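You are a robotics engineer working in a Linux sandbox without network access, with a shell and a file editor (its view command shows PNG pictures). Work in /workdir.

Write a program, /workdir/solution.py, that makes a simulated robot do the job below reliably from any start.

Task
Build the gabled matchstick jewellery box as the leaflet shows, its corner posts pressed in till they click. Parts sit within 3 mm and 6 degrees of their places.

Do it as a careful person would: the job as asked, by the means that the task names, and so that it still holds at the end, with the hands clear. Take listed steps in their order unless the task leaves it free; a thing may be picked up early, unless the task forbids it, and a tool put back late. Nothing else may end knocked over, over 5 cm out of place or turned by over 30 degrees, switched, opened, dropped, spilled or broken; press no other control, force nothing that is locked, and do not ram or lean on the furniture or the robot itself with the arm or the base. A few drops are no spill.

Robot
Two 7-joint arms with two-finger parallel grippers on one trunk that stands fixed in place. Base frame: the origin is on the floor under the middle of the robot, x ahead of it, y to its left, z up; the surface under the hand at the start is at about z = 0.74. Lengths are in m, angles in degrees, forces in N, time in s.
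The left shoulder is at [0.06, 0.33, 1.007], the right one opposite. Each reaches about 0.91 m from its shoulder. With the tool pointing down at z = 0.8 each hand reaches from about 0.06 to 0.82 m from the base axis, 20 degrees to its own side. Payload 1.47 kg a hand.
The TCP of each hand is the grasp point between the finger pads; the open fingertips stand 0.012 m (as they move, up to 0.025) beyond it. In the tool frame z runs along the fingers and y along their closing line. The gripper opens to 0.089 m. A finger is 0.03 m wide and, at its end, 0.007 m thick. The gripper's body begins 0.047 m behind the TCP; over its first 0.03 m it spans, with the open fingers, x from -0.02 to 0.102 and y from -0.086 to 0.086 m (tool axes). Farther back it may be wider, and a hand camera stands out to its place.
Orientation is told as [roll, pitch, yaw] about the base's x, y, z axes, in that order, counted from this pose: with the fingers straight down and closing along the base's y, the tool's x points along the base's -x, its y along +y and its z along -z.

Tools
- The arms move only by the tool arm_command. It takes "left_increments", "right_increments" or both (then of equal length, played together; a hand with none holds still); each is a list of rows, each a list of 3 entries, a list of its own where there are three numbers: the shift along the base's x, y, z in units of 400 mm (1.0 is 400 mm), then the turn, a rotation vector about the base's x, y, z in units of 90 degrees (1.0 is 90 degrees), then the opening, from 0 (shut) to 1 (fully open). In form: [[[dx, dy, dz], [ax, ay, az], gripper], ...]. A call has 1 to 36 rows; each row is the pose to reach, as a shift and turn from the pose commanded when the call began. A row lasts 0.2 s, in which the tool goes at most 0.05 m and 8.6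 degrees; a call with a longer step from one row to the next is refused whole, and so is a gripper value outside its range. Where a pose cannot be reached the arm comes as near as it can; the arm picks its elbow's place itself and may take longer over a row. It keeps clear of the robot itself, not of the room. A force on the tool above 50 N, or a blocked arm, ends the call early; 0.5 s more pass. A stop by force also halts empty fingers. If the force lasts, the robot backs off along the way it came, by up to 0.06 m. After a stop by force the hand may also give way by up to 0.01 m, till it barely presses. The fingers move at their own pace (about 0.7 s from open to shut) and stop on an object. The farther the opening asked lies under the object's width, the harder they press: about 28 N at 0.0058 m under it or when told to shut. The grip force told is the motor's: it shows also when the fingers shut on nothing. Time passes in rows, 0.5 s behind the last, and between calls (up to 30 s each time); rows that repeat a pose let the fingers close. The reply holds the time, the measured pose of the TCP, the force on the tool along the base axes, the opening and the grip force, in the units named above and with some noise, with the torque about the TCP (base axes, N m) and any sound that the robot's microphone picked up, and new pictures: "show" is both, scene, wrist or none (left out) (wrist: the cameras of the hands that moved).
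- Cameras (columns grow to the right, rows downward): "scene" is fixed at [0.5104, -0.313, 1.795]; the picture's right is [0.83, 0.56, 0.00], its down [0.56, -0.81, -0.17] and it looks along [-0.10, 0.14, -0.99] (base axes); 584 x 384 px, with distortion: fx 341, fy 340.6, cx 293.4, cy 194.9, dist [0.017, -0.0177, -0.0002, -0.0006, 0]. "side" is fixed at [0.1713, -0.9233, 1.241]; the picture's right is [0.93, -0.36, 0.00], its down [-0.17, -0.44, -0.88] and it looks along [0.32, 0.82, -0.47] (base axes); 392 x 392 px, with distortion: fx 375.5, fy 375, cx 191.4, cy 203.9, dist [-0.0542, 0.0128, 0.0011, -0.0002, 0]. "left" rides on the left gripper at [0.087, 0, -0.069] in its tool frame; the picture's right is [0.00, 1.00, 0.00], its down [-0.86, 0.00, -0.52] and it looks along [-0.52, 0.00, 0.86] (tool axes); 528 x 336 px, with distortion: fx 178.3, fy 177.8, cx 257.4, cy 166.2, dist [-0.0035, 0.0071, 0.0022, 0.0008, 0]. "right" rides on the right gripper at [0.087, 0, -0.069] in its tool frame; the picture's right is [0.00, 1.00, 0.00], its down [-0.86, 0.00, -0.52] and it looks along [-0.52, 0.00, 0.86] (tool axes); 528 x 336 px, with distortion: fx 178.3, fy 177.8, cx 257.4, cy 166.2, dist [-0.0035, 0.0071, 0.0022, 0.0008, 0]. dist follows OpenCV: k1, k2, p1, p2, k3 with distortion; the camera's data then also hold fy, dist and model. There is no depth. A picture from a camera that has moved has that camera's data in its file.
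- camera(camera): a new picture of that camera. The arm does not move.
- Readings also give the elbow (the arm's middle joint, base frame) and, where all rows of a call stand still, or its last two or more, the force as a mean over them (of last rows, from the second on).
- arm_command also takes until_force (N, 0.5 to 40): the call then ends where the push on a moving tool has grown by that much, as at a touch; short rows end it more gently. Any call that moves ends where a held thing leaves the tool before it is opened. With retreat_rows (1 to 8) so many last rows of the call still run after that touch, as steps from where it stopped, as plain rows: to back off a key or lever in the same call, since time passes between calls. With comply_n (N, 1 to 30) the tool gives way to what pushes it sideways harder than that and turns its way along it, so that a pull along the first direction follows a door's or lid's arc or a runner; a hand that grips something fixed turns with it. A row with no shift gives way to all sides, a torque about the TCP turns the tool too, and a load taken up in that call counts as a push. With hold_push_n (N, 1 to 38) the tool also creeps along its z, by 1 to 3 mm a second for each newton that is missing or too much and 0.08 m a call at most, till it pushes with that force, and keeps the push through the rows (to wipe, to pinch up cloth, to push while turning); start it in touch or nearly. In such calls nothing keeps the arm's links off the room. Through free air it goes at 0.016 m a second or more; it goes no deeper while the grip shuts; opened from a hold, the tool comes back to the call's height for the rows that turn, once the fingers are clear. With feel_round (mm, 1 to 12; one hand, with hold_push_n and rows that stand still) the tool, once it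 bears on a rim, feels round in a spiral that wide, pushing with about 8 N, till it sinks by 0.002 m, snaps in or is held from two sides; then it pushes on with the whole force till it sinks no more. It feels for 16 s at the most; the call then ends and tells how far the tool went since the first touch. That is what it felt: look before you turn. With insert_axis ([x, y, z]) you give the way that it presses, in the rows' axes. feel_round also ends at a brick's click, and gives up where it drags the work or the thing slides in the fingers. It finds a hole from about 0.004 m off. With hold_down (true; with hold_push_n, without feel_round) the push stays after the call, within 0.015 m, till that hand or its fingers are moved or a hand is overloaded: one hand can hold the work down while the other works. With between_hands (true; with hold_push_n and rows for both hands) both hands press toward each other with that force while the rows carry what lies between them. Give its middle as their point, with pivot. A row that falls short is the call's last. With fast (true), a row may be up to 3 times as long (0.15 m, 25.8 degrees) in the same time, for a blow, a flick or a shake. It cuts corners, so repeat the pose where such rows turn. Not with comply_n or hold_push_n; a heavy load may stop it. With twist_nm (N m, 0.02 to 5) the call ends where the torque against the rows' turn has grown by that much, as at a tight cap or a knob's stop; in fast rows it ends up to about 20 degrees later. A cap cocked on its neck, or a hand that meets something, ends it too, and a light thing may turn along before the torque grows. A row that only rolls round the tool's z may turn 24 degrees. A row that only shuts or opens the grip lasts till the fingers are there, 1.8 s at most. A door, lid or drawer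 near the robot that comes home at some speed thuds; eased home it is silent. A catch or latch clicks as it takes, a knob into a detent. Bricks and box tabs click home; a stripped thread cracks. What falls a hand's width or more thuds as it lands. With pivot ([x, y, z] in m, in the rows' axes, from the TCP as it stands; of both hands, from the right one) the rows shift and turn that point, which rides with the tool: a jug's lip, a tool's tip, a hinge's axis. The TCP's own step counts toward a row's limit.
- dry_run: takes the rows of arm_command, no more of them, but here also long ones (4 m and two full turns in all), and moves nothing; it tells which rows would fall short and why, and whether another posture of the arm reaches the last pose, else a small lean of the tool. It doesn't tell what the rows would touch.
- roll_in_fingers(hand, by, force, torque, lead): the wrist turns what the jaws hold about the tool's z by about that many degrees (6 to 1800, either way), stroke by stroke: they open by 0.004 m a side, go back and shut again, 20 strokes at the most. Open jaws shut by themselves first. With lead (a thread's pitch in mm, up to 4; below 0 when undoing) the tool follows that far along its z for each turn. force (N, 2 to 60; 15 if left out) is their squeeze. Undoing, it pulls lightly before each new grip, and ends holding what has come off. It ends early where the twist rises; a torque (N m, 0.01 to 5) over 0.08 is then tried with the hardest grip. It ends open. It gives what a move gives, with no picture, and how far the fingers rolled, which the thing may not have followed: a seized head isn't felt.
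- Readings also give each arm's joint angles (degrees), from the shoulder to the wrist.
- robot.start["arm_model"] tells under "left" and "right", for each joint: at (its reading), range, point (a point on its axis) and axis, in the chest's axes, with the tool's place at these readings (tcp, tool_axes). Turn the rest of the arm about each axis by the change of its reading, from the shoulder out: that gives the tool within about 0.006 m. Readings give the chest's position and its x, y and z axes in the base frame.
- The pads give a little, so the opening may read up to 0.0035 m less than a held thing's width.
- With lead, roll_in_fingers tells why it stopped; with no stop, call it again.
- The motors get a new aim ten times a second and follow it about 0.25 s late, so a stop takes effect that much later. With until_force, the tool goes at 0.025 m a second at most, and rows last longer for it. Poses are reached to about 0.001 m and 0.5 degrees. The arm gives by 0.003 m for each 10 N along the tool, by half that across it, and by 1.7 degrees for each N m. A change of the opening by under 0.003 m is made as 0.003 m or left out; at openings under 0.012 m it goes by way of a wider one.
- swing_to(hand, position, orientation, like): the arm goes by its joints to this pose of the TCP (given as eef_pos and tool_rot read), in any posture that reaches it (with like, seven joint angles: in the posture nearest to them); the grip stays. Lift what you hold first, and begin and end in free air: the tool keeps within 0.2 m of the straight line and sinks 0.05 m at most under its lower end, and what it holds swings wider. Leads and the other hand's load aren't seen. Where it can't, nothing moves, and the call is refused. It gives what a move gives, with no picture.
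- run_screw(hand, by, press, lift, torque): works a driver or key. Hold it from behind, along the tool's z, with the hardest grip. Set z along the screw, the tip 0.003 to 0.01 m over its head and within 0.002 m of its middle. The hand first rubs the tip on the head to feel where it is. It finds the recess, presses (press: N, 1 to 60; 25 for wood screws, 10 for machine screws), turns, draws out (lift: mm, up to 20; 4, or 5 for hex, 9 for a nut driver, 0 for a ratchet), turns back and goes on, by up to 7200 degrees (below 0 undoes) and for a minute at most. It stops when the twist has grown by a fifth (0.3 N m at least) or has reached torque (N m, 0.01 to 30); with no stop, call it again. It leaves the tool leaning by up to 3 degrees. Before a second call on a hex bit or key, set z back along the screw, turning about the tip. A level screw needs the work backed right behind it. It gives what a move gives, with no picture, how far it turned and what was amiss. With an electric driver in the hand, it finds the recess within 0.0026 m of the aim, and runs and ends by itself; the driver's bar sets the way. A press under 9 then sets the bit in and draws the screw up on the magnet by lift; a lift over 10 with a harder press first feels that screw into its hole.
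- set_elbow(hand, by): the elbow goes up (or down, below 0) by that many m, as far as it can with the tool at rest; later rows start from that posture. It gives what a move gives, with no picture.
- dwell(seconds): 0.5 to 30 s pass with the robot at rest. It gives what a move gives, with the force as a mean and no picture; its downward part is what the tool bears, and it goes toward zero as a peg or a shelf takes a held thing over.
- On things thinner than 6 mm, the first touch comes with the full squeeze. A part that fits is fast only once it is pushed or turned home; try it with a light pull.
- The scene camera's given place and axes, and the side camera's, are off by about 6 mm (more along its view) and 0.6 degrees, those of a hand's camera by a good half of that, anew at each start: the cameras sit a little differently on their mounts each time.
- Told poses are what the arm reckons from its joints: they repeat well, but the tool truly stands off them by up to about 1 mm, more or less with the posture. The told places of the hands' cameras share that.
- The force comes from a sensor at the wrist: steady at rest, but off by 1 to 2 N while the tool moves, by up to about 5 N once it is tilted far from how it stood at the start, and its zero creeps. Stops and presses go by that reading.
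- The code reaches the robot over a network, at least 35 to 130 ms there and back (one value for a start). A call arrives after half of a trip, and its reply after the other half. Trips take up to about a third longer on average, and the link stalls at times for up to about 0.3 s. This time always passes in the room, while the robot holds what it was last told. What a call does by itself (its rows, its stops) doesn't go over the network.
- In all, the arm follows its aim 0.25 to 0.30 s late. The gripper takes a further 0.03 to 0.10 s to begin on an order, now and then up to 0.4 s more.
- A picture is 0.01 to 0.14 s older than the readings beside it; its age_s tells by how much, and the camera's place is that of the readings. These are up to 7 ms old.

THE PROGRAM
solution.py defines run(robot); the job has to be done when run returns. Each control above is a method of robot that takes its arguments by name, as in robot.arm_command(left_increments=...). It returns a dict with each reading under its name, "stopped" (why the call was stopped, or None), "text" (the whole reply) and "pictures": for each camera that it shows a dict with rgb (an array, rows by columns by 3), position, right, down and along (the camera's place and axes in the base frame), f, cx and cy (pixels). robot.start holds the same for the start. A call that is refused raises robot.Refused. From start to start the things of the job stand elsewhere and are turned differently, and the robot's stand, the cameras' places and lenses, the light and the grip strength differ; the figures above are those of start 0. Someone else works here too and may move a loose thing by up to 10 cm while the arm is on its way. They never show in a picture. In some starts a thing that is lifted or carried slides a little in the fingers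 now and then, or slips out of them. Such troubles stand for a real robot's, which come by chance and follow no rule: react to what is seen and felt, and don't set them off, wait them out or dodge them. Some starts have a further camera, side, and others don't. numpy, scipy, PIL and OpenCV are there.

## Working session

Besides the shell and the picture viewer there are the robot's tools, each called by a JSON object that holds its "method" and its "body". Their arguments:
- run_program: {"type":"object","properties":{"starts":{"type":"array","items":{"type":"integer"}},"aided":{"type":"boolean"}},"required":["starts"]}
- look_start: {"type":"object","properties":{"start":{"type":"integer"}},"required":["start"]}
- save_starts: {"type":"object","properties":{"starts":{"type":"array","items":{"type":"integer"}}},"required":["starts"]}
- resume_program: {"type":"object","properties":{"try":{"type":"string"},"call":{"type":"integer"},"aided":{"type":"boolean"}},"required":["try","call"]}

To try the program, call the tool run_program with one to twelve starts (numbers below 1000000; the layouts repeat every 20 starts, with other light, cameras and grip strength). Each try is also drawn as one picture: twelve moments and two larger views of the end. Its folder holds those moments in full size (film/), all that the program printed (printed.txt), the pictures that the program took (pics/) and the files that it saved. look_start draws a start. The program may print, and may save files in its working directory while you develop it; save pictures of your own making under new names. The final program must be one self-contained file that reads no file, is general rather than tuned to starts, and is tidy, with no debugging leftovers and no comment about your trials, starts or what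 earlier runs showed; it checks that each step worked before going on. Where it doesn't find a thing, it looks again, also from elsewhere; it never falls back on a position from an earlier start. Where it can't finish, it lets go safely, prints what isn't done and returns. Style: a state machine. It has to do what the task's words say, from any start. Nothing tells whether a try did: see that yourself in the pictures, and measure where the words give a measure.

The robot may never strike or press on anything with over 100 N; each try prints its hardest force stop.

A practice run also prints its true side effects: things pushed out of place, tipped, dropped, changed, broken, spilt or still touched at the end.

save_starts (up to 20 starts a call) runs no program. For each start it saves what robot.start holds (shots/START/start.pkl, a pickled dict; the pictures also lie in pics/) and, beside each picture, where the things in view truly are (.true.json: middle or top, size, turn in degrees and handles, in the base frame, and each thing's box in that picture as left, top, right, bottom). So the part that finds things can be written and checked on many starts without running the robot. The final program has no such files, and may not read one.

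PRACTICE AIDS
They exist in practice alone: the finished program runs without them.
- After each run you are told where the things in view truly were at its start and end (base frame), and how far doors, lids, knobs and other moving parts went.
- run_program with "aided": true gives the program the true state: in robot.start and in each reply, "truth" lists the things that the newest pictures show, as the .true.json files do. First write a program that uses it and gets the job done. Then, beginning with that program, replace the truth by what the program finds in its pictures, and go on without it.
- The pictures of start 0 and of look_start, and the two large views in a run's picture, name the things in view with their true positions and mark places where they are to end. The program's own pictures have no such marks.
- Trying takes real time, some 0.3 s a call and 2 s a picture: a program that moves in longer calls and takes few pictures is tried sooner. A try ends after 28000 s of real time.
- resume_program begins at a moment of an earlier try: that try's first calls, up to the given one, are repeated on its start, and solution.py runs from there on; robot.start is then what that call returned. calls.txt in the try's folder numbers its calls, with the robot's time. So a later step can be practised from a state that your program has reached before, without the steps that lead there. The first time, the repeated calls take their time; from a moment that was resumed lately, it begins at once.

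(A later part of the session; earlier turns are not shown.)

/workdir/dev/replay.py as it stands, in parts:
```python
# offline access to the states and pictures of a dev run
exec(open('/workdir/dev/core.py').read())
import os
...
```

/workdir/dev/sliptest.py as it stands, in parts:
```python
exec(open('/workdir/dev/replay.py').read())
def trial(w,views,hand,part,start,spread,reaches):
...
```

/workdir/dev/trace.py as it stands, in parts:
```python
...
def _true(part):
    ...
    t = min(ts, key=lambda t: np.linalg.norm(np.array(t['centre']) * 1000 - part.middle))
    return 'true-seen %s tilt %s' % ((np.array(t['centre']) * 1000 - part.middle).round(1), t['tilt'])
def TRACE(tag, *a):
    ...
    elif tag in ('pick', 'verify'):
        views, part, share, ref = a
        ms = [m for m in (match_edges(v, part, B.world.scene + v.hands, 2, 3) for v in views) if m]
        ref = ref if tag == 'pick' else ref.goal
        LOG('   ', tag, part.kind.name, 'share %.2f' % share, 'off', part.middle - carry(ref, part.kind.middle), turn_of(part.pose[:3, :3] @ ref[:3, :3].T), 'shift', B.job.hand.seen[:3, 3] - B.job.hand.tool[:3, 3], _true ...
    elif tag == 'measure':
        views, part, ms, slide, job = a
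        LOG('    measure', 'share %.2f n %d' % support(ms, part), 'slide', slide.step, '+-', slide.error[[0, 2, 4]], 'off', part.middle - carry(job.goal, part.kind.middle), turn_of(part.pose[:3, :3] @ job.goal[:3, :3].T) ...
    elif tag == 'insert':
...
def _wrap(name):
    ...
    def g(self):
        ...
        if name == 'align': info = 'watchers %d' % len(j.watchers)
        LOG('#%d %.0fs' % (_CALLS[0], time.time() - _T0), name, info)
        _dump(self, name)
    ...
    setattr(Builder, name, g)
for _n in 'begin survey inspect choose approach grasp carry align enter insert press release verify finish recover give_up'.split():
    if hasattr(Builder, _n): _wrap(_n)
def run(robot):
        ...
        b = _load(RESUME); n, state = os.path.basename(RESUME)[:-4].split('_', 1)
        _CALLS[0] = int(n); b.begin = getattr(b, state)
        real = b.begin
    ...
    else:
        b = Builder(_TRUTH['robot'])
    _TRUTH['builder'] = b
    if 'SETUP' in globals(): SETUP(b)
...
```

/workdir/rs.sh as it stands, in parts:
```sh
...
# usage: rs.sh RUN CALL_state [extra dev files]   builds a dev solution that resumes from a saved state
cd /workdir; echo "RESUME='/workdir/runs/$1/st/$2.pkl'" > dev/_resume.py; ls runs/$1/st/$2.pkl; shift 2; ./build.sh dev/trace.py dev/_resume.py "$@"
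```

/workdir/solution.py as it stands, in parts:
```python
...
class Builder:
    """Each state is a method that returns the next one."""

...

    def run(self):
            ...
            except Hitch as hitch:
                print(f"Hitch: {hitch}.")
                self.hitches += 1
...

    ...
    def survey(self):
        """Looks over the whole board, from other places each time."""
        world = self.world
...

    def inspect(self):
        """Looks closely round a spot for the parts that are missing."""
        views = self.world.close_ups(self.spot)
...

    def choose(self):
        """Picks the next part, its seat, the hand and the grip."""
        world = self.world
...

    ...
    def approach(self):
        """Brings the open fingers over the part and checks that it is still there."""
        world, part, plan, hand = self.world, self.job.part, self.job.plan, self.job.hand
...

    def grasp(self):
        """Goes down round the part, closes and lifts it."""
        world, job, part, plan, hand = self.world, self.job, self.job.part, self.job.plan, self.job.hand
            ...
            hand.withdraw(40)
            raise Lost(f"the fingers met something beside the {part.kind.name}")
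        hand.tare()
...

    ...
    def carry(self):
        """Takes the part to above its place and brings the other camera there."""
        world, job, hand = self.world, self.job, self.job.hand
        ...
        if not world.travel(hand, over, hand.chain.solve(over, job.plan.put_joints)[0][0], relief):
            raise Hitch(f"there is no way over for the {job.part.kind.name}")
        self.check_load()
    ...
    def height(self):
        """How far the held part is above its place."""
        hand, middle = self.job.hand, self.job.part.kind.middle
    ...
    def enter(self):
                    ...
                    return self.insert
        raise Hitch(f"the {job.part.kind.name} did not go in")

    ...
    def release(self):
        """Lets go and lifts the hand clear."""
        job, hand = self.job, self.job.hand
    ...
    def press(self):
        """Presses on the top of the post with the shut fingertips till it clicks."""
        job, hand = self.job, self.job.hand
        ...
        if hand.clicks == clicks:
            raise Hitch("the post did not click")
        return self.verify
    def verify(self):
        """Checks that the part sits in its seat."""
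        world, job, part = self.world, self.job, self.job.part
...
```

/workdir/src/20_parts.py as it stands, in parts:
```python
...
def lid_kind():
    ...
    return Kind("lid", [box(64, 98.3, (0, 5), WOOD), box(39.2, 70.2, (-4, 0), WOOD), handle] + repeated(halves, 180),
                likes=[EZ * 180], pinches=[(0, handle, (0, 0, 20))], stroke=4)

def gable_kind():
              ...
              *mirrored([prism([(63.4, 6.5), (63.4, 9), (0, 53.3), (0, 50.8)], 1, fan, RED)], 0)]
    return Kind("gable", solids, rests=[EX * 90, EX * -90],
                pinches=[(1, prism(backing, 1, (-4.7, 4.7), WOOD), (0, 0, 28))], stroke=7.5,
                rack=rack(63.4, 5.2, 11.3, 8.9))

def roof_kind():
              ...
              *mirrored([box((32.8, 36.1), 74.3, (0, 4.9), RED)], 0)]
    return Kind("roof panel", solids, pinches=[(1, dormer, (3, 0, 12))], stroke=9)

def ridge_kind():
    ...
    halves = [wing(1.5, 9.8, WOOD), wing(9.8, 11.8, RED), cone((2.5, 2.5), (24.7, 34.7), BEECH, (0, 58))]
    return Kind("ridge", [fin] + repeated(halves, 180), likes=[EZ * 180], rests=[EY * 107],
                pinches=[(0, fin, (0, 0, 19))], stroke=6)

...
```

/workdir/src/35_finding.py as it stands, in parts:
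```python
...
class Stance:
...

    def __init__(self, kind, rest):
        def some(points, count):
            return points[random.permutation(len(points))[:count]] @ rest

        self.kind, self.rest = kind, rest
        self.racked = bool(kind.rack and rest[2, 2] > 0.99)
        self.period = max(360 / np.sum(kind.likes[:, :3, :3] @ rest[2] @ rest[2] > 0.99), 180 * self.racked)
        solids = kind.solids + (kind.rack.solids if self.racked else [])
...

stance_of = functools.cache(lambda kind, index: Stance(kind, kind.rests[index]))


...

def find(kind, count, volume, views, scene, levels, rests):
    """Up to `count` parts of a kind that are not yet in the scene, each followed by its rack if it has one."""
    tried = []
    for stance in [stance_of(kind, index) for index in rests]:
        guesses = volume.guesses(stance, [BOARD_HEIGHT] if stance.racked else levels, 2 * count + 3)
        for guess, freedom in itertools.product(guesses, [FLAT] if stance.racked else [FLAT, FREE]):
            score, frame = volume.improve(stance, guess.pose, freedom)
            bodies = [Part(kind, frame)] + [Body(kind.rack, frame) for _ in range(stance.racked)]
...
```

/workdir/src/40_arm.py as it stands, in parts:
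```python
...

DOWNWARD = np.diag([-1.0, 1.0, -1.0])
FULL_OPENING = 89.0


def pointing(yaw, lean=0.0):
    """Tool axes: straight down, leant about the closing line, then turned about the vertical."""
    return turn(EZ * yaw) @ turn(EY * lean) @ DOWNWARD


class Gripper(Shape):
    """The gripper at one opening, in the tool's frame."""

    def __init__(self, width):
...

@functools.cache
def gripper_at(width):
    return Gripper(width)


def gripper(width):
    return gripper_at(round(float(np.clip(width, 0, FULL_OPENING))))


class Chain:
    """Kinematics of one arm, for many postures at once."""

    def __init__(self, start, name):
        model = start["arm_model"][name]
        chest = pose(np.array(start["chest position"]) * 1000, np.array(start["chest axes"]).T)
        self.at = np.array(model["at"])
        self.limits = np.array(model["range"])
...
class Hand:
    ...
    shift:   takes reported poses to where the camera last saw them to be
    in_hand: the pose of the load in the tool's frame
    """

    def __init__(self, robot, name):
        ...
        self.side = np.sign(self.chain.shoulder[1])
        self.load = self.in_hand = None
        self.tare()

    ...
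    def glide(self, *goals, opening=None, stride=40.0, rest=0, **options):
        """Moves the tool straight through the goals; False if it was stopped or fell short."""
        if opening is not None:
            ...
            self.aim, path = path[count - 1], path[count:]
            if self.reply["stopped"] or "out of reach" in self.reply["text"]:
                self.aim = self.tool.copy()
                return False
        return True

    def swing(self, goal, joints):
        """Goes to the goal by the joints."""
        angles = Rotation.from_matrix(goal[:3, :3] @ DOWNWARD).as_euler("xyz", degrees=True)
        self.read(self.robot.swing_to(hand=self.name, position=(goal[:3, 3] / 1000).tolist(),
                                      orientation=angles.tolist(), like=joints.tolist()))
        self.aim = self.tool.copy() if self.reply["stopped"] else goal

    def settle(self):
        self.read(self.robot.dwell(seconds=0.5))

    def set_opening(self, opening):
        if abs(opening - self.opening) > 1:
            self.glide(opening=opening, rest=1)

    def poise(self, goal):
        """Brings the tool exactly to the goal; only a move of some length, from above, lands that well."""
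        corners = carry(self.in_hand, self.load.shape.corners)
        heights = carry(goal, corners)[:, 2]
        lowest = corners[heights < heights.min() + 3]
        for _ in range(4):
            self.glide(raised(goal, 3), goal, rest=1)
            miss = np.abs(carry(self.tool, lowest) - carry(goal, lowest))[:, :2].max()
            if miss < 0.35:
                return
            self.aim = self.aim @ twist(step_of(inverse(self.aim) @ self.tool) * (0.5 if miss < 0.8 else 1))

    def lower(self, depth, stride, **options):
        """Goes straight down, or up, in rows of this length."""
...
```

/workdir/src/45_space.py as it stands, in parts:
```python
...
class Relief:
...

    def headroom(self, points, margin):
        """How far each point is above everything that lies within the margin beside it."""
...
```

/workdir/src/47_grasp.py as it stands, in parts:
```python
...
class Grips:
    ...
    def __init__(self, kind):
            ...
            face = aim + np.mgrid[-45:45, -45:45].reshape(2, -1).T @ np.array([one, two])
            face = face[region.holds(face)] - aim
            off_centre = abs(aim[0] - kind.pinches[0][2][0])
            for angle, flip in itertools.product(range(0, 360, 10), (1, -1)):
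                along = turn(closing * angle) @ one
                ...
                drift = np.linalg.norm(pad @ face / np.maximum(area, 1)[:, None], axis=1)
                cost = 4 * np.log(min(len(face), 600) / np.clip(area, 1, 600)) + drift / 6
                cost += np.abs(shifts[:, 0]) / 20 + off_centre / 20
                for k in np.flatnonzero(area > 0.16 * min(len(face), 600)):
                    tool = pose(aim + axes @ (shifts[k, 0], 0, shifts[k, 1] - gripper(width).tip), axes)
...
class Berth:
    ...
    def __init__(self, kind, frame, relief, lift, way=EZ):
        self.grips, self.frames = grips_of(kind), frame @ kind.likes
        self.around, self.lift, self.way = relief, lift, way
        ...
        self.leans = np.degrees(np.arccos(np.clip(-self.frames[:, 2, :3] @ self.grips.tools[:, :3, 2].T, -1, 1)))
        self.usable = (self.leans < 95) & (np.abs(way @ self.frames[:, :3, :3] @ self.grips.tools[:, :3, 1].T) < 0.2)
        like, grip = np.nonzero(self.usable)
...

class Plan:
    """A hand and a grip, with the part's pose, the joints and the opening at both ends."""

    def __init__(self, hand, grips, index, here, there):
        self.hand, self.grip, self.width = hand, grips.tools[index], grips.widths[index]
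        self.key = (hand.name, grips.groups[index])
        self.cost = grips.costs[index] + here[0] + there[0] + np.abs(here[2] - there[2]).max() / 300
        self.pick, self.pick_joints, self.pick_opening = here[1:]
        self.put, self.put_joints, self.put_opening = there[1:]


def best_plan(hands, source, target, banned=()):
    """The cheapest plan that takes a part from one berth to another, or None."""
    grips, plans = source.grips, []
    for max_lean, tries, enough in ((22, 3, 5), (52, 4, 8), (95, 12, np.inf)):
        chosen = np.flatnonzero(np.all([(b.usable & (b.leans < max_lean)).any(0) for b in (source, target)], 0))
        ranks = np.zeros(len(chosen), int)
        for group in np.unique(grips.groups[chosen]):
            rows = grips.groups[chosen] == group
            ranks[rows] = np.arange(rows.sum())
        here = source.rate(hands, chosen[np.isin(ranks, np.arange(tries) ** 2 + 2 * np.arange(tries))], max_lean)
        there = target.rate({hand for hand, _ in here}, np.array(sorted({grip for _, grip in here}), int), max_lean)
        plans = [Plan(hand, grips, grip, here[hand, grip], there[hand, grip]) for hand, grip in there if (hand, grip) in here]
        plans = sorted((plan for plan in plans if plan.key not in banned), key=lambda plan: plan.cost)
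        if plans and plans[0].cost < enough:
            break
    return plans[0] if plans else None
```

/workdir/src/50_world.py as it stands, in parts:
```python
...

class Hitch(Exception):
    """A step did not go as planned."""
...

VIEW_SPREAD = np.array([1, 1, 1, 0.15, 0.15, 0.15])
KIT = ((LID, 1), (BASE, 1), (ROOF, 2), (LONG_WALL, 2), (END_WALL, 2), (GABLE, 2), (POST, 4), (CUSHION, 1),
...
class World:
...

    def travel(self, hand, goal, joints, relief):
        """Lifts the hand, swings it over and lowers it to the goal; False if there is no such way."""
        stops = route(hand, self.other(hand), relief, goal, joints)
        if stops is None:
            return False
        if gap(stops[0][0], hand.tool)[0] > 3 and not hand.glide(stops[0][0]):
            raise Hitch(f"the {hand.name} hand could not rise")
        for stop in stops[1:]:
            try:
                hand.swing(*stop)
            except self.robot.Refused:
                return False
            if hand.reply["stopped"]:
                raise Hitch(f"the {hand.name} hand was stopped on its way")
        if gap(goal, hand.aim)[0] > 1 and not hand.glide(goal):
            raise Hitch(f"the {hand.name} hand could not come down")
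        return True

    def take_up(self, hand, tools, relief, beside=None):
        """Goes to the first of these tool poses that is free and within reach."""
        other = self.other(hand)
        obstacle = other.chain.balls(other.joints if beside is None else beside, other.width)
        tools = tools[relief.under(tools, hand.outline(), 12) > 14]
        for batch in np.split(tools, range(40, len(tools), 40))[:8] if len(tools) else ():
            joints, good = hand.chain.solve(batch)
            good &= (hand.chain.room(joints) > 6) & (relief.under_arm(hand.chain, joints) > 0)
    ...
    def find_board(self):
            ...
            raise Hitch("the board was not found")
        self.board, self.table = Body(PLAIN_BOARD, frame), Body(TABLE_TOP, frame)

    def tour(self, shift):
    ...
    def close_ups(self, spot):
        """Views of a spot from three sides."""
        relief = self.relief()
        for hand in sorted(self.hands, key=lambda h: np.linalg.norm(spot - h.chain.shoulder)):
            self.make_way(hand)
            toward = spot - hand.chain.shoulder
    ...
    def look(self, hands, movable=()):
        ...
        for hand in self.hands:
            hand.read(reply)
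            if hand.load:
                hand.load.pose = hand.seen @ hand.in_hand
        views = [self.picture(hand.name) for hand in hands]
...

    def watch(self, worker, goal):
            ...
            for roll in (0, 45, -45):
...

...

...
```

```bash
cd /workdir && python - <<'E'
def sub(p,a,b):
    s=open(p).read(); assert a in s,(p,a); open(p,'w').write(s.replace(a,b,1))
# ---- vision
s=open('src/30_vision.py').read()
s+='''

def evidence(matches, body):
    """The number of the body's edge samples that were found, less a part of those that were not."""
    share, count = support(matches, body)
    return count - 0.45 * count * (1 / share - 1) if count else -np.inf
'''
open('src/30_vision.py','w').write(s)
# ---- finding
sub('src/35_finding.py','''    def __init__(self, kind, rest):
        def some(points, count):
            return points[random.permutation(len(points))[:count]] @ rest

        self.kind, self.rest = kind, rest
        self.racked = bool(kind.rack and rest[2, 2] > 0.99)
''','''    def __init__(self, kind, rest, racked):
        def some(points, count):
            return points[random.permutation(len(points))[:count]] @ rest

        self.kind, self.rest, self.racked = kind, rest, racked
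''')
sub('src/35_finding.py','''stance_of = functools.cache(lambda kind, index: Stance(kind, kind.rests[index]))
''','''@functools.cache
def stances(kind, effort):
    """The ways to look for a part: as it is laid out, also on its other sides, or leaning on something."""
    usual = [Stance(kind, kind.rests[0], kind.rack is not None)]
    if effort == 0:
        return usual + [Stance(kind, rest, False) for rest in kind.rests[1:] if kind is FINIAL]
    if effort == 1:
        return usual + [Stance(kind, rest, False) for rest in kind.rests[kind.rack is None:]]
    seen, leaning = [rest[2] for rest in kind.rests], []
    for rest, tilt in itertools.product(kind.rests, np.vstack([np.outer((30, -30, 60, -60), axis) for axis in (EX, EY)])):
        rotation = turn(tilt) @ rest
        if (kind.likes[:, :3, :3] @ rotation[2] @ np.transpose(seen)).max() < 0.95:
            seen.append(rotation[2])
            leaning.append(Stance(kind, rotation, False))
    return leaning
''')
sub('src/35_finding.py','''def find(kind, count, volume, views, scene, levels, rests):''','''def find(kind, count, volume, views, scene, levels, effort):''')
sub('src/35_finding.py','''    for stance in [stance_of(kind, index) for index in rests]:
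        guesses = volume.guesses(stance, [BOARD_HEIGHT] if stance.racked else levels, 2 * count + 3)
        for guess, freedom in itertools.product(guesses, [FLAT] if stance.racked else [FLAT, FREE]):
''','''    for stance in stances(kind, effort):
        guesses = volume.guesses(stance, [BOARD_HEIGHT] if stance.racked else levels, 2 * count + 3)
        freedoms = [FLAT] if stance.racked else [FREE] if effort > 1 else [FLAT, FREE]
        for guess, freedom in itertools.product(guesses, freedoms):
''')
# ---- parts
sub('src/20_parts.py','''                likes=[EZ * 180], pinches=[(0, handle, (0, 0, 20))], stroke=4)''','''                likes=[EZ * 180], rests=[EY * 155], stroke=4,
                pinches=[(0, handle, (0, 0, 20)), (2, box((62, 68), 60, (0, 10.5), WOOD), (64, 0, 5.2))])''')
sub('src/20_parts.py','''    return Kind("gable", solids, rests=[EX * 90, EX * -90],
                pinches=[(1, prism(backing, 1, (-4.7, 4.7), WOOD), (0, 0, 28))], stroke=7.5,
                rack=rack(63.4, 5.2, 11.3, 8.9))''','''    pinches = [(1, prism(backing, 1, (-4.7, 4.7), WOOD), (x, 0, 28 - abs(x) / 3)) for x in (0, 30, -30)]
    return Kind("gable", solids, rests=[EX * 90, EX * -90], stroke=7.5, rack=rack(63.4, 5.2, 11.3, 8.9),
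                pinches=pinches + [(2, box(8, 4.7, (0, 53), WOOD), (0, 0, 26.5))])''')
sub('src/20_parts.py','''    return Kind("roof panel", solids, pinches=[(1, dormer, (3, 0, 12))], stroke=9)''','''    pinches = [(1, dormer, (3, 0, 12))] + [(0, box(36, 74, (0, 4.9), WOOD), (0, y, 2.5)) for y in (0, 45, -45)]
    return Kind("roof panel", solids, rests=[EX * 166, EX * -166], pinches=pinches, stroke=9)''')
sub('src/20_parts.py','''    return Kind("ridge", [fin] + repeated(halves, 180), likes=[EZ * 180], rests=[EY * 107],
                pinches=[(0, fin, (0, 0, 19))], stroke=6)''','''    pinches = [(0, fin, (0, y, 19)) for y in (0, 30)] + [(2, box(11, 40, (1.3, 24.7), WOOD), (0, 25, 13))]
    return Kind("ridge", [fin] + repeated(halves, 180), likes=[EZ * 180], rests=[EY * 107], pinches=pinches, stroke=6)''')
sub('src/47_grasp.py','''            off_centre = abs(aim[0] - kind.pinches[0][2][0])
''','''            off_centre = np.linalg.norm((np.array(aim) - kind.pinches[0][2])[:2])
''')
sub('src/47_grasp.py','''            face = face[region.holds(face)] - aim
''','''            face = face[region.holds(face)] - aim
            ample = min(len(face), 400 if width > 52 else 600)
''')
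sub('src/47_grasp.py','''                cost = 4 * np.log(min(len(face), 600) / np.clip(area, 1, 600)) + drift / 6
                cost += np.abs(shifts[:, 0]) / 20 + off_centre / 20
                for k in np.flatnonzero(area > 0.16 * min(len(face), 600)):''','''                cost = 4 * np.log(ample / np.clip(area, 1, ample)) + drift / 6
                cost += np.abs(shifts[:, 0]) / 20 + off_centre / 20 + 4 * (width > 52)
                for k in np.flatnonzero(area > 0.16 * ample):''')
s=open('src/47_grasp.py').read()
s=s.replace("np.abs(way @ self.frames[:, :3, :3] @ self.grips.tools[:, :3, 1].T) < 0.2)","np.abs(way @ self.frames[:, :3, :3] @ self.grips.tools[:, :3, 1].T) < 0.32)")
i=s.index('class Plan:')
s=s[:i]+'''class Plan:
    """A hand and a grip, with the part's pose, the joints and the opening at both ends."""

    def __init__(self, hand, grips, index, here, there):
        self.hand, self.grip, self.width = hand, grips.tools[index], grips.widths[index]
        self.key = (hand.name, grips.groups[index])
        self.cost = grips.costs[index] + here[0] + there[0] + np.abs(here[2] - there[2]).max() / 300
        self.pick, self.pick_joints, self.pick_opening = here[1:]
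        self.put, self.put_joints, self.put_opening = there[1:]


def shortlist(berths, max_lean, tries):
    """Of the grips that may suit all these berths, a few from each direction."""
    groups = berths[0].grips.groups
    chosen = np.flatnonzero(np.all([(b.usable & (b.leans < max_lean)).any(0) for b in berths], 0))
    ranks = np.zeros(len(chosen), int)
    for group in np.unique(groups[chosen]):
        rows = groups[chosen] == group
        ranks[rows] = np.arange(rows.sum())
    return chosen[np.isin(ranks, np.arange(tries) * np.arange(2, tries + 2))]


def direct(hands, source, target, banned):
    """The cheapest plan by which one hand takes a part from one berth to another, in a list, or None."""
    for max_lean, tries, enough in ((22, 3, 5), (52, 4, 8), (95, 12, np.inf)):
        here = source.rate(hands, shortlist((source, target), max_lean, tries), max_lean)
        there = target.rate({hand for hand, _ in here}, np.array(sorted({grip for _, grip in here}), int), max_lean)
        plans = [Plan(hand, source.grips, grip, here[hand, grip], there[hand, grip])
                 for hand, grip in there if (hand, grip) in here]
        best = min((plan for plan in plans if plan.key not in banned), key=lambda plan: plan.cost, default=None)
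        if best and best.cost < enough:
            return [best]
    return None


RELAY_PLAY, RELAY_BACK = 18, 140


def stays_clear(tools, width, shape, margin):
    """At which poses an open gripper can come in along its fingers without touching the shape."""
    points = np.vstack([gripper(width + RELAY_PLAY).fingers[::3], gripper(width + RELAY_PLAY).bulk[::2]])
    sweep = np.vstack([points - back * EZ for back in (0, 12, 30, 60)])
    return ~shape.holds(carry_all(tools, sweep), margin).any(1)


def meeting(hands, tools, relief):
    """A pose of a part in the air where both hands reach their grips on it, and their joints; or None."""
    rotations = Rotation.random(1500, random_state=0).as_matrix()
    ease = sum(rotations @ tool[:3, 2] @ unit(np.array([0.35, -0.65 * hand.side, -0.65]))
               for hand, tool in zip(hands, tools))
    middle = np.mean([tool[:3, 3] for tool in tools], 0)
    frames = np.array([pose((x, 0, z) - rotation @ middle, rotation) for z in (900, 980, 1050)
                       for rotation in rotations[np.argsort(-ease)[:40]] for x in (400, 480)])
    good, near, far = np.ones(len(frames), bool), [], []
    for hand, tool in zip(hands, tools):
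        joints, reached = hand.chain.solve(frames @ tool)
        drawn, leaves = hand.chain.solve(frames @ tool @ placed(z=-RELAY_BACK), joints, 12)
        good &= reached & leaves & (np.minimum(hand.chain.room(joints), hand.chain.room(drawn)) > 6)
        good &= (relief.under(frames @ tool, gripper(60).bulk, 12) > 50) & (relief.under_arm(hand.chain, joints) > 0)
        near.append(joints)
        far.append(drawn)
    for k in np.flatnonzero(good):
        close, away = [[hand.chain.balls(q[k], 60) for hand, q in zip(hands, postures)] for postures in (near, far)]
        arms = [(centres[:, -12:], radii[-12:]) for centres, radii in close]
        if all(apart(arms[a], close[b]) > 0 and apart(away[a], close[b]) > 10 for a, b in ((0, 1), (1, 0))):
            return frames[k], near[0][k], near[1][k]
    return None


def relay(hands, source, target, banned):
    """Two plans: one hand picks the part up and holds it out, the other takes it on; or None."""
    kind, grips = source.kind, source.grips
    here, there = [berth.rate(hands, shortlist([berth], 52, 6), 52) for berth in (source, target)]
    pairs = []
    for giver, first in sorted(here, key=lambda key: here[key][0] + grips.costs[key[1]])[:60]:
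        seconds = np.array([grip for hand, grip in there if hand is not giver], int)
        if (giver.name, grips.groups[first]) in banned or not len(seconds):
            continue
        taker = hands[giver is hands[0]]
        grip, width = grips.tools[first], grips.widths[first]
        for like in kind.likes[::1 + len(kind.likes) // 5] if stays_clear(grip[None], width, kind, 0)[0] else ():
            tools = like @ grips.tools[seconds]
            free = by_width(grips.widths[seconds], lambda rows, other: (
                stays_clear(inverse(grip) @ tools[rows], other, gripper(width + RELAY_PLAY / 2), 6)
                & stays_clear(tools[rows], other, kind, 0)))
            pairs += [(here[giver, first][0] + there[taker, second][0] + grips.costs[[first, second]].sum(),
                       giver, taker, first, second, like) for second in seconds[free]]
    for _, giver, taker, first, second, like in sorted(pairs, key=lambda pair: pair[0])[:90:3]:
        met = meeting((giver, taker), (grips.tools[first], like @ grips.tools[second]), source.around)
        if met:
            held_out = (0, met[0], met[1], grips.widths[first] + RELAY_PLAY)
            taken = (0, met[0] @ like, met[2], grips.widths[second] + RELAY_PLAY)
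            return [Plan(giver, grips, first, here[giver, first], held_out),
                    Plan(taker, grips, second, taken, there[taker, second])]
    return None


def free_places(kind, relief):
    """Poses in which a part could be put down on the mat, the usual way up first."""
    radius = np.linalg.norm(kind.high - kind.low) / 2
    room = cv2.distanceTransform((np.abs(relief.heights - BOARD_HEIGHT) < 0.5).astype(np.uint8), cv2.DIST_L2, 5)
    cells = np.argwhere(room[::10, ::10] > 0.55 * radius) * 10
    if not len(cells):
        return
    merit = 8 * np.minimum(room[tuple(cells.T)] - radius, 40) - np.linalg.norm(cells + Relief.ORIGIN - (450, 0), axis=1)
    spot = cells[merit.argmax()] + Relief.ORIGIN
    for rest, yaw in itertools.product(kind.rests[kind.rack is not None:], (0, 90, 180, 270, 45, 135, 225, 315)):
        rotation = turn(EZ * yaw) @ rest
        frame = pose(np.r_[spot - rotation[:2] @ kind.middle, BOARD_HEIGHT - (kind.corners @ rotation[2]).min()], rotation)
        if relief.under(frame[None], kind.skin, 6)[0] > -0.5:
            yield frame
'''
s=s.replace("self.grips, self.frames = grips_of(kind), frame @ kind.likes","self.kind, self.grips, self.frames = kind, grips_of(kind), frame @ kind.likes")
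open('src/47_grasp.py','w').write(s)

# ---- arm
sub('src/40_arm.py','''DOWNWARD = np.diag([-1.0, 1.0, -1.0])
FULL_OPENING = 89.0
''','''DOWNWARD = np.diag([-1.0, 1.0, -1.0])
FULL_OPENING = 89.0
FIRM, SLID = np.array([0.6, 0.8, 0.4, 0.3, 0.4, 0.4]), np.array([1.5, 0.8, 1.5, 0.3, 1.5, 0.4])


class Hitch(Exception):
    """A step did not go as planned."""


class Lost(Hitch):
    """The board is not where it was thought to be."""
''')
sub('src/40_arm.py','''    in_hand: the pose of the load in the tool's frame
''','''    in_hand: the pose of the load in the tool's frame; it is expected within `doubt` of `gripped`
''')
sub('src/40_arm.py','''        self.load = self.in_hand = None
''','''        self.load = self.in_hand = self.gripped = self.doubt = self.load_width = None
''')
sub('src/40_arm.py','''            if self.reply["stopped"] or "out of reach" in self.reply["text"]:
                self.aim = self.tool.copy()
                return False
        return True
''','''            if self.reply["stopped"] or "out of reach" in self.reply["text"]:
                self.aim = self.tool.copy()
                self.check_load()
                if not (options and self.reply["stopped"]):
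                    raise Hitch(f"the {self.name} hand did not get where it was sent")
                return False
        self.check_load()
        return True

    @property
    def holding(self):
        return self.load is not None and abs(self.width - self.load_width) < 2.5

    def check_load(self):
        if self.load and (not self.holding or "left the tool" in self.reply["text"]):
            raise Hitch(f"the {self.load.kind.name} has left the fingers")

    def hold(self, part, plan, doubt):
        """Shuts the fingers on the part; they centre it and square it between them."""
        self.glide(opening=0, rest=2)
        if abs(self.width - plan.width) > 2.5:
            self.set_opening(plan.pick_opening)
            raise Hitch(f"the fingers did not close on the {part.kind.name}")
        slide = step_of(inverse(self.seen) @ part.pose @ plan.grip) * (1, 0, 1, 0, 1, 0)
        self.gripped = self.in_hand = twist(slide) @ inverse(plan.grip)
        self.load, self.load_width, self.doubt = part, self.width, doubt

    def let_go(self, opening):
        self.load.pose = self.seen @ self.in_hand
        self.load = None
        self.glide(opening=max(opening, 14), rest=1)
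''')
sub('src/40_arm.py','''        """Moves the tool straight through the goals; False if it was stopped or fell short."""''','''        """Moves the tool straight through the goals; False if one of the options stopped it."""''')
sub('src/40_arm.py','''        self.aim = self.tool.copy() if self.reply["stopped"] else goal
''','''        self.aim = self.tool.copy() if self.reply["stopped"] else goal
        self.check_load()
        if self.reply["stopped"]:
            raise Hitch(f"the {self.name} hand was stopped on its way")
''')

# ---- world
s=open('src/50_world.py').read()
i=s.index('class Hitch'); j=s.index('VIEW_SPREAD =')
s=s[:i]+s[j:]
i=s.index('    def travel('); j=s.index('    def take_up(')
s=s[:i]+'''    def travel(self, hand, goal, joints, relief):
        """Lifts the hand, swings it over and lowers it to the goal; False if there is no such way."""
        other = self.other(hand)
        if other.load:
            relief = Relief([Body(other.load.kind, other.seen @ other.in_hand)], relief)
        stops = route(hand, other, relief, goal, joints)
        if stops is None:
            return False
        if gap(stops[0][0], hand.tool)[0] > 3:
            hand.glide(stops[0][0])
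        try:
            for stop in stops[1:]:
                hand.swing(*stop)
        except self.robot.Refused:
            return False
        if gap(goal, hand.aim)[0] > 1:
            hand.glide(goal)
        return True

    def lift_clear(self, hand):
        """Raises the hand till it and its load are above the things beside them."""
        sunk = -self.relief(spaces=()).under(hand.tool[None], hand.outline(), 12)[0]
        hand.withdraw(np.clip(sunk + 12, 15, 130) + max(hand.force[2], 0) / 1.5)

'''+s[j:]
s=s.replace('''        self.board, self.table = Body(PLAIN_BOARD, frame), Body(TABLE_TOP, frame)
''','''        if self.board is None:
            self.board, self.table = Body(PLAIN_BOARD, frame), Body(TABLE_TOP, frame)
        elif np.any(np.array(gap(frame, self.board.pose)) > (20, 3)):
            move = frame @ inverse(self.board.pose)
            for body in self.scene:
                body.pose = move @ body.pose
''')
s=s.replace('''        relief = self.relief()
        for hand in sorted(self.hands, key=lambda h: np.linalg.norm(spot - h.chain.shoulder)):''','''        relief = self.relief()
        spot = spot - EZ * max(relief.headroom(spot, 12) - 15, 0)
        for hand in sorted(self.hands, key=lambda h: np.linalg.norm(spot - h.chain.shoulder)):''')
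i=s.index('    def watch(')
s=s[:i]+'''    def follow_load(self, hand, views, wide):
        """Tries out whether the load has slid or turned in the fingers; returns the share of its edges found."""
        part, pads = hand.load, pose(EZ * (gripper(hand.width).tip - 10))
        down = unit(-hand.tool[2, :3] * (1, 0, 1))
        drops = (-3, 0, 3, 6, 9, 12)
        guesses = [(drop, 0, 0) for drop in drops] + [(0, 4, 0), (0, -4, 0), (0, 0, 4), (0, 0, -4)]
        if wide:
            guesses = itertools.product(drops, (-4, 0, 4), range(-16, 17, 4))
        trials = []
        for drop, aside, spin in guesses:
            slide = pads @ pose(down * drop + np.cross(EY, down) * aside, turn(EY * spin)) @ inverse(pads)
            part.pose = hand.seen @ slide @ hand.gripped
            matches = fit(views, [part], self.scene + [part], [Unknown([part], SLID, hand.seen)], (3, 1.5))
            in_hand = inverse(hand.seen) @ part.pose
            moved = np.abs(carry(in_hand, part.kind.corners) - carry(hand.gripped, part.kind.corners)).max() > 1.8
            trials.append((evidence(matches, part) - 12 * moved, support(matches, part)[0], moved, in_hand))
        _, share, moved, in_hand = max(trials, key=lambda trial: trial[0])
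        if share < 0.33 and not wide:
            return self.follow_load(hand, views, True)
        if moved:
            TRACE("slid", step_of(in_hand @ inverse(hand.gripped)), share, wide)
            hand.gripped, hand.in_hand, hand.doubt = in_hand, in_hand, SLID
        return share

    def measure_load(self, hand, watchers, carrier, wide):
        """Finds how the load lies in the fingers, and how the box and the load's carrier stand beneath it."""
        part = hand.load
        movable = [Unknown(self.built, (0.4, 0.4, 0.02, 0.02, 0.02, 0.15), self.built[0].pose)]
        if carrier in self.built[1:]:
            movable.append(Unknown([carrier], (0.3, 0.3, 0.1, 0.1, 0.1, 0.2)))
        views, unknowns, settled = self.look(watchers, movable)
        self.follow_load(hand, views, wide)
        part.pose = hand.seen @ hand.gripped
        slide = Unknown([part], hand.doubt, hand.seen)
        slide.advance(step_of(hand.in_hand @ inverse(hand.gripped)))
        matches = fit(views, [part], self.scene + [part], unknowns + [slide], (3, 2, 1.5), settled)
        self.note(watchers, views)
        hand.in_hand = inverse(hand.seen) @ part.pose
        TRACE("measure", views, part, matches + settled, slide)

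'''+s[i:]
s=s.replace('''            hand.read(reply)
            if hand.load:''','''            hand.read(reply)
            hand.check_load()
            if hand.load:''')
s=s.replace('''    def watch(self, worker, goal):
        """Brings the other hand's camera to where it sees the load that is about to go down to the goal."""''','''    def watch(self, worker, goal, anew):
        """Brings the other hand's camera to where it sees the load go down to the goal; if anew, to another place."""''')
s=s.replace('''            for roll in (0, 45, -45):
                right =''','''            if anew and np.linalg.norm(eye - carry(observer.tool, observer.camera[:3, 3])) < 90:
                merit /= 3
            for roll in (0, 45, -45):
                right =''')
s=s.replace('''        around = Relief([Body(load.kind, frame) for frame in (goal, worker.seen @ worker.in_hand)], relief)
        return self.take_up(observer, tools, around, postures)''','''        around = Relief([Body(load.kind, frame) for frame in (goal, worker.seen @ worker.in_hand)], relief)
        return self.take_up(observer, tools, around, postures)''')
i=s.index('    def take_stock('); j=s.index('    def missing(')
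s=s[:i]+'''    def take_stock(self, views, centre, reach, efforts):
        """Within reach of the centre, checks the loose parts and looks for all that are missing."""
        for part in [part for part in self.loose if np.all(np.abs(part.middle - centre)[:2] < reach)]:
            before = part.pose
            if confirm(views, [part], self.scene, FLAT / 3 if part.flat else FREE / 3, (2, 2)) < 0.4:
                part.pose = before
                if gain(views, part, [body for body in self.scene if body is not part]) < 0.35:
                    self.loose.remove(part)
        levels = self.relief(spaces=()).levels(centre, reach) if max(efforts) else [TABLE_HEIGHT, BOARD_HEIGHT]
        volume = Volume(views, np.r_[centre[:2] - reach, TABLE_HEIGHT - 3], np.r_[centre[:2] + reach, max(levels) + 100])
        for body in self.scene[2:]:
            volume.claim(body)
        for effort in efforts:
            for kind, count in self.missing():
                for part, *rack in find(kind, count, volume, views, self.scene, levels, effort):
                    (self.built if kind is BASE else self.loose).append(part)
                    part.vague = np.max(reach) > 200 and (kind is FINIAL or not part.flat)
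                    self.racks += [r for r in rack if all(gap(r.pose, known.pose)[0] > 15 for known in self.racks)]
                    for body in [part] + rack:
                        volume.claim(body)

    def rack_of(self, part):
        """The rack that the part stands in, in a list."""
        return [rack for rack in self.racks if rack.shape is part.kind.rack and part.flat
                and gap(rack.pose, part.pose)[0] < 3]

'''+s[j:]
open('src/50_world.py','w').write(s)
sub('src/45_space.py','''    def headroom(self, points, margin):''','''    def levels(self, centre, reach):
        """The heights round a spot that offer the most room to lie on."""
        first, last = np.clip([centre[:2] - reach - self.ORIGIN, centre[:2] + reach - self.ORIGIN], 0, self.SIZE).astype(int)
        heights = self.heights[first[0]:last[0], first[1]:last[1]].ravel()
        levels = [TABLE_HEIGHT, BOARD_HEIGHT]
        for _ in range(4):
            heights = heights[np.abs(heights[:, None] - levels).min(1) > 3.5]
            if len(heights) > 800:
                levels.append(float(np.bincount(np.round(heights).astype(int)).argmax()))
        return levels

    def headroom(self, points, margin):''')
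E
cat > src/60_builder.py <<'E'


# --------------------------------------------------------------------------
# The state machine.
# --------------------------------------------------------------------------

SEARCH = 0.75 * np.array([(0, 0), (0, 0), (1, 0), (-1, 0), (0, 1), (0, -1), (0, 0), (1, 1), (-1, -1), (1, -1), (-1, 1),
                          (2, 0), (-2, 0), (0, 2), (0, -2)])
CHAMFERED = (POST, DISH, CUSHION)
MOST_HITCHES, MOST_SURVEYS = 24, 8


class Job:
    """One part on its way to a seat or, with no seat, to a place where it is put down."""

    def __init__(self, part, plans, seat, carrier):
        self.part, self.plans = part, plans
        self.cost = sum(plan.cost for plan in plans)
        self.watchers, self.clicks = [], 0
        self.head_for(seat, carrier, plans[-1].put, part.kind.stroke if seat else 0)

    def head_for(self, seat, carrier, frame, stroke):
        self.seat, self.carrier, self.place, self.stroke = seat, carrier, inverse(carrier.pose) @ frame, stroke
        self.attempts = self.hitches = 0

    @property
    def plan(self):
        return self.plans[0]

    @property
    def hand(self):
        return self.plan.hand

    @property
    def goal(self):
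        return self.carrier.pose @ self.place

    @property
    def height(self):
        """How far the held part is above its place."""
        return (carry(self.hand.seen @ self.hand.in_hand, self.part.kind.middle) - carry(self.goal, self.part.kind.middle))[2]


class Builder:
    """Each state is a method that returns the next one."""

    def __init__(self, robot):
        self.world = World(robot)
        self.steps = [list(step) for step in LEAFLET]
        self.job = self.spot = None
        self.banned = set()
        self.hitches = self.surveys = self.looks = 0
        self.board_lost = False

    def run(self):
        state = self.survey
        while state:
            try:
                state = state()
            except (Hitch, self.world.robot.Refused) as hitch:
                print(f"Hitch: {hitch}.")
                self.hitches += 1
                self.board_lost |= isinstance(hitch, Lost)
                state = self.recover if self.hitches < MOST_HITCHES else self.give_up

    def survey(self):
        """Looks over the whole board, from other places each time."""
        world = self.world
        self.surveys += 1
        if self.surveys > MOST_SURVEYS:
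            return self.give_up
        world.find_board()
        views = world.tour((-30, 0, 30)[self.surveys % 3])
        self.board_lost = False
        world.take_stock(views, world.board.pose[:3, 3], np.array([225, 495]), range(min(self.surveys, 3)))
        return self.survey if world.missing() and self.surveys < 2 else self.choose

    def inspect(self):
        """Looks closely round a spot for the parts that are missing."""
        world = self.world
        self.looks += 1
        if self.looks > 12:
            return self.give_up
        views = world.close_ups(self.spot)
        if views:
            world.take_stock(views, self.spot, np.array([135, 135]), (1, 2))
        return self.survey if world.missing() else self.choose

    def choose(self):
        """Picks the next part, its seat, the hand and the grip."""
        world = self.world
        seats = next((step for step in self.steps if step), None)
        if seats is None:
            return self.finish
        parts = [part for part in world.loose if any(part.kind is seat.kind for seat in seats)]
        if not parts or not world.built:
            return self.survey
        for part in parts:
            if part.vague:
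                return self.doubt(part)
        seats = sorted(seats, key=lambda seat: (seat.kind is CUSHION, -self.frame_of(seat)[0, 3]))
        seats = [seat for seat in seats if any(part.kind is seat.kind for part in parts)]
        in_the_way = [part for part in parts if not part.flat or gap(part.pose, world.built[0].pose)[0] < 130]
        pairs = itertools.product(in_the_way[:1], seats) if in_the_way else itertools.product(parts, seats[:1])
        pairs = [(part, seat) for part, seat in pairs if part.kind is seat.kind]
        self.job = self.job_for(pairs, direct) or self.detour(pairs)
        if self.job is None:
            print(f"No way was found to take the {pairs[0][0].kind.name}.")
            self.banned.clear()
            return self.doubt(pairs[0][0])
        self.job.part.pose = self.job.plan.pick
        return self.approach

    def doubt(self, part):
        """Forgets where a part lies, so that it is looked for anew."""
        self.world.loose.remove(part)
        self.spot, self.job = part.middle, None
        return self.inspect

    def carrier_of(self, seat):
        return next(part for part in self.world.built if part.kind is seat.carrier)

    def frame_of(self, seat):
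        return self.carrier_of(seat).pose @ seat.place

    def berths(self, part, seat, spaces):
        relief = self.world.relief(part, spaces)
        return (Berth(part.kind, part.pose, relief, 35, upward(part.kind, part.pose)),
                Berth(part.kind, self.frame_of(seat), relief, part.kind.stroke + 20))

    def job_for(self, pairs, planner):
        """The cheapest job that brings one of these parts to its seat, well away from the leaflet if it can."""
        for spaces in ((LEAFLET_SPACE,), ()):
            options = [(part, planner(self.world.hands, *self.berths(part, seat, spaces), self.banned), seat)
                       for part, seat in pairs]
            jobs = [Job(part, plans, seat, self.carrier_of(seat)) for part, plans, seat in options if plans]
            if jobs:
                return min(jobs, key=lambda job: job.cost)
        return None

    def detour(self, pairs):
        """A job for a part that lies awkwardly: to be put down on the way, to change hands, or both."""
        return self.stopover(*pairs[0], direct) or self.job_for(pairs[:1], relay) or self.stopover(*pairs[0], relay)

    def stopover(self, part, seat, planner):
        hands = self.world.hands
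        source, target = self.berths(part, seat, ())
        for frame in free_places(part.kind, source.around):
            stop = Berth(part.kind, frame, source.around, 35)
            plans = direct(hands, source, stop, self.banned)
            if plans and planner(hands, stop, target, ()):
                return Job(part, plans, None, self.world.board)
        return None

    def approach(self):
        """Brings the open fingers over the part and checks that it is still there."""
        world, part, plan, hand = self.world, self.job.part, self.job.plan, self.job.hand
        world.make_way(hand)
        hand.set_opening(plan.pick_opening)
        relief = world.relief(spaces=())
        over = pose(upward(part.kind, part.pose) * 25) @ part.pose @ plan.grip
        over = raised(over, max(15 - relief.under(over[None], hand.outline(), 12)[0], 0))
        if not world.travel(hand, over, hand.chain.solve(over, plan.pick_joints)[0][0], world.relief()):
            self.banned.add(plan.key)
            return self.choose
        views = world.look([hand])[0]
        before, racks = part.pose, world.rack_of(part)
        spread = FLAT / 6 if racks else FLAT / 2 if part.flat else FREE / 4
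        share = confirm(views, [part] + racks, world.scene, spread, (5, 3, 2))
        colours = gain(views, part, [body for body in world.scene if body is not part])
        TRACE("pick", views, part, share, before, colours)
        if share + 0.5 * colours < 0.6 or astray(part, before)[0] > 5:
            return self.doubt(part)
        return self.grasp

    def grasp(self):
        """Goes down round the part, closes and lifts it."""
        world, job, part, plan, hand = self.world, self.job, self.job.part, self.job.plan, self.job.hand
        tool = inverse(hand.shift) @ part.pose @ plan.grip
        above = pose(upward(part.kind, part.pose) * 25) @ tool
        self.banned.add(plan.key)
        if not hand.glide(raised(above, max(hand.aim[2, 3] - above[2, 3] - 3, 0)), above, tool, stride=4.5, rest=1,
                          until_force=7):
            raise Hitch(f"the fingers met something beside the {part.kind.name}")
        hand.hold(part, plan, FIRM if part.flat else SLID)
        self.banned.remove(plan.key)
        world.loose.remove(part)
        plan.pick, job.clicks = part.pose, hand.clicks
        hand.glide(pose(upward(part.kind, part.pose) * 16) @ hand.aim, stride=4, until_force=20)
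        return self.hand_over if len(job.plans) > 1 else self.carry

    def hand_over(self):
        """Holds the part out for the other hand, which takes it on."""
        world, job, (first, second) = self.world, self.job, self.job.plans
        giver, taker, part = first.hand, second.hand, job.part
        if not world.travel(giver, first.put @ first.grip, first.put_joints, world.relief()):
            raise Hitch(f"there is no way to hold the {part.kind.name} out")
        giver.shift = taker.shift = np.eye(4)
        part.pose = giver.tool @ giver.in_hand @ inverse(first.put) @ second.pick
        tool = part.pose @ second.grip
        ready = tool @ placed(z=-RELAY_BACK)
        taker.set_opening(second.pick_opening)
        if not world.travel(taker, ready, taker.chain.solve(ready, second.pick_joints)[0][0], world.relief()):
            raise Hitch(f"the other hand cannot get to the {part.kind.name}")
        giver.settle()
        taker.glide(tool @ placed(z=-45), stride=20)
        try:
            if not taker.glide(tool, stride=4.5, rest=1, until_force=5):
                raise Hitch(f"the other hand met the {part.kind.name}")
            taker.hold(part, second, 2 * SLID)
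        except Hitch:
            taker.glide(ready, stride=15)
            raise
        job.plans = [second]
        job.clicks = taker.clicks
        giver.let_go(first.put_opening)
        giver.glide(giver.aim @ placed(z=-RELAY_BACK), stride=15)
        return self.carry

    def carry(self):
        """Takes the part to above its place and brings the other camera there."""
        world, job, hand = self.world, self.job, self.job.hand
        over = raised(job.goal, job.stroke + 10) @ inverse(hand.in_hand)
        over = raised(over, max(15 - world.relief(spaces=()).under(over[None], hand.outline(), 12)[0], 0))
        if gap(over, hand.tool)[0] > 25:
            world.make_way(hand)
            if not world.travel(hand, over, hand.chain.solve(over, job.plan.put_joints)[0][0], world.relief()):
                raise Hitch(f"there is no way over for the {job.part.kind.name}")
        job.watchers = [hand] + [world.other(hand)] * world.watch(hand, job.goal, job.attempts > 0)
        return self.align

    def align(self):
        """Brings the part just over the mouth of its place, a little to one side if it did not go in before."""
        world, job, hand, kind = self.world, self.job, self.job.hand, self.job.part.kind
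        for look in range(4):
            world.measure_load(hand, job.watchers, job.carrier, look == 0 and job.attempts % 5 == 1)
            offset = turn(EZ * np.degrees(np.arctan2(*job.carrier.pose[1::-1, 0]))) @ np.r_[SEARCH[job.attempts], 0]
            mouth = pose(offset) @ raised(job.goal, job.stroke + 2.5)
            miss = np.abs(job.part.corners - carry(mouth, kind.corners)).max(0)
            if miss[:2].max() > 0.35 or miss[2] > 1.5:
                tool = hand.tool_for(mouth)
                if hand.aim[2, 3] > tool[2, 3] + 6:
                    hand.glide(raised(tool, hand.aim[2, 3] - tool[2, 3]))
                    hand.glide(raised(tool, 6), stride=4.5, until_force=6)
                hand.poise(tool)
            if miss.max() < 2.5:
                break
        return self.insert

    def sink(self):
        """Lowers the part, feeling its way at the mouth and near the bottom; True if it rests in its place."""
        job, hand = self.job, self.job.hand
        steps = itertools.chain((4, 2, 3), itertools.repeat(3))
        while job.height > -4:
            before = job.height
            if 12 < before < job.stroke - 5:
                free = hand.lower(before - 4, 4, until_force=8, comply_n=3, rest=1)
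            else:
                free = hand.lower(next(steps), 1, rest=1, until_force=8)
            TRACE("insert", hand, job.height)
            if not free or hand.touching or job.height > before - 0.2:
                break
        return job.height < min(max(job.stroke / 2, 2), 15) + 12 * (job.seat is None)

    def insert(self):
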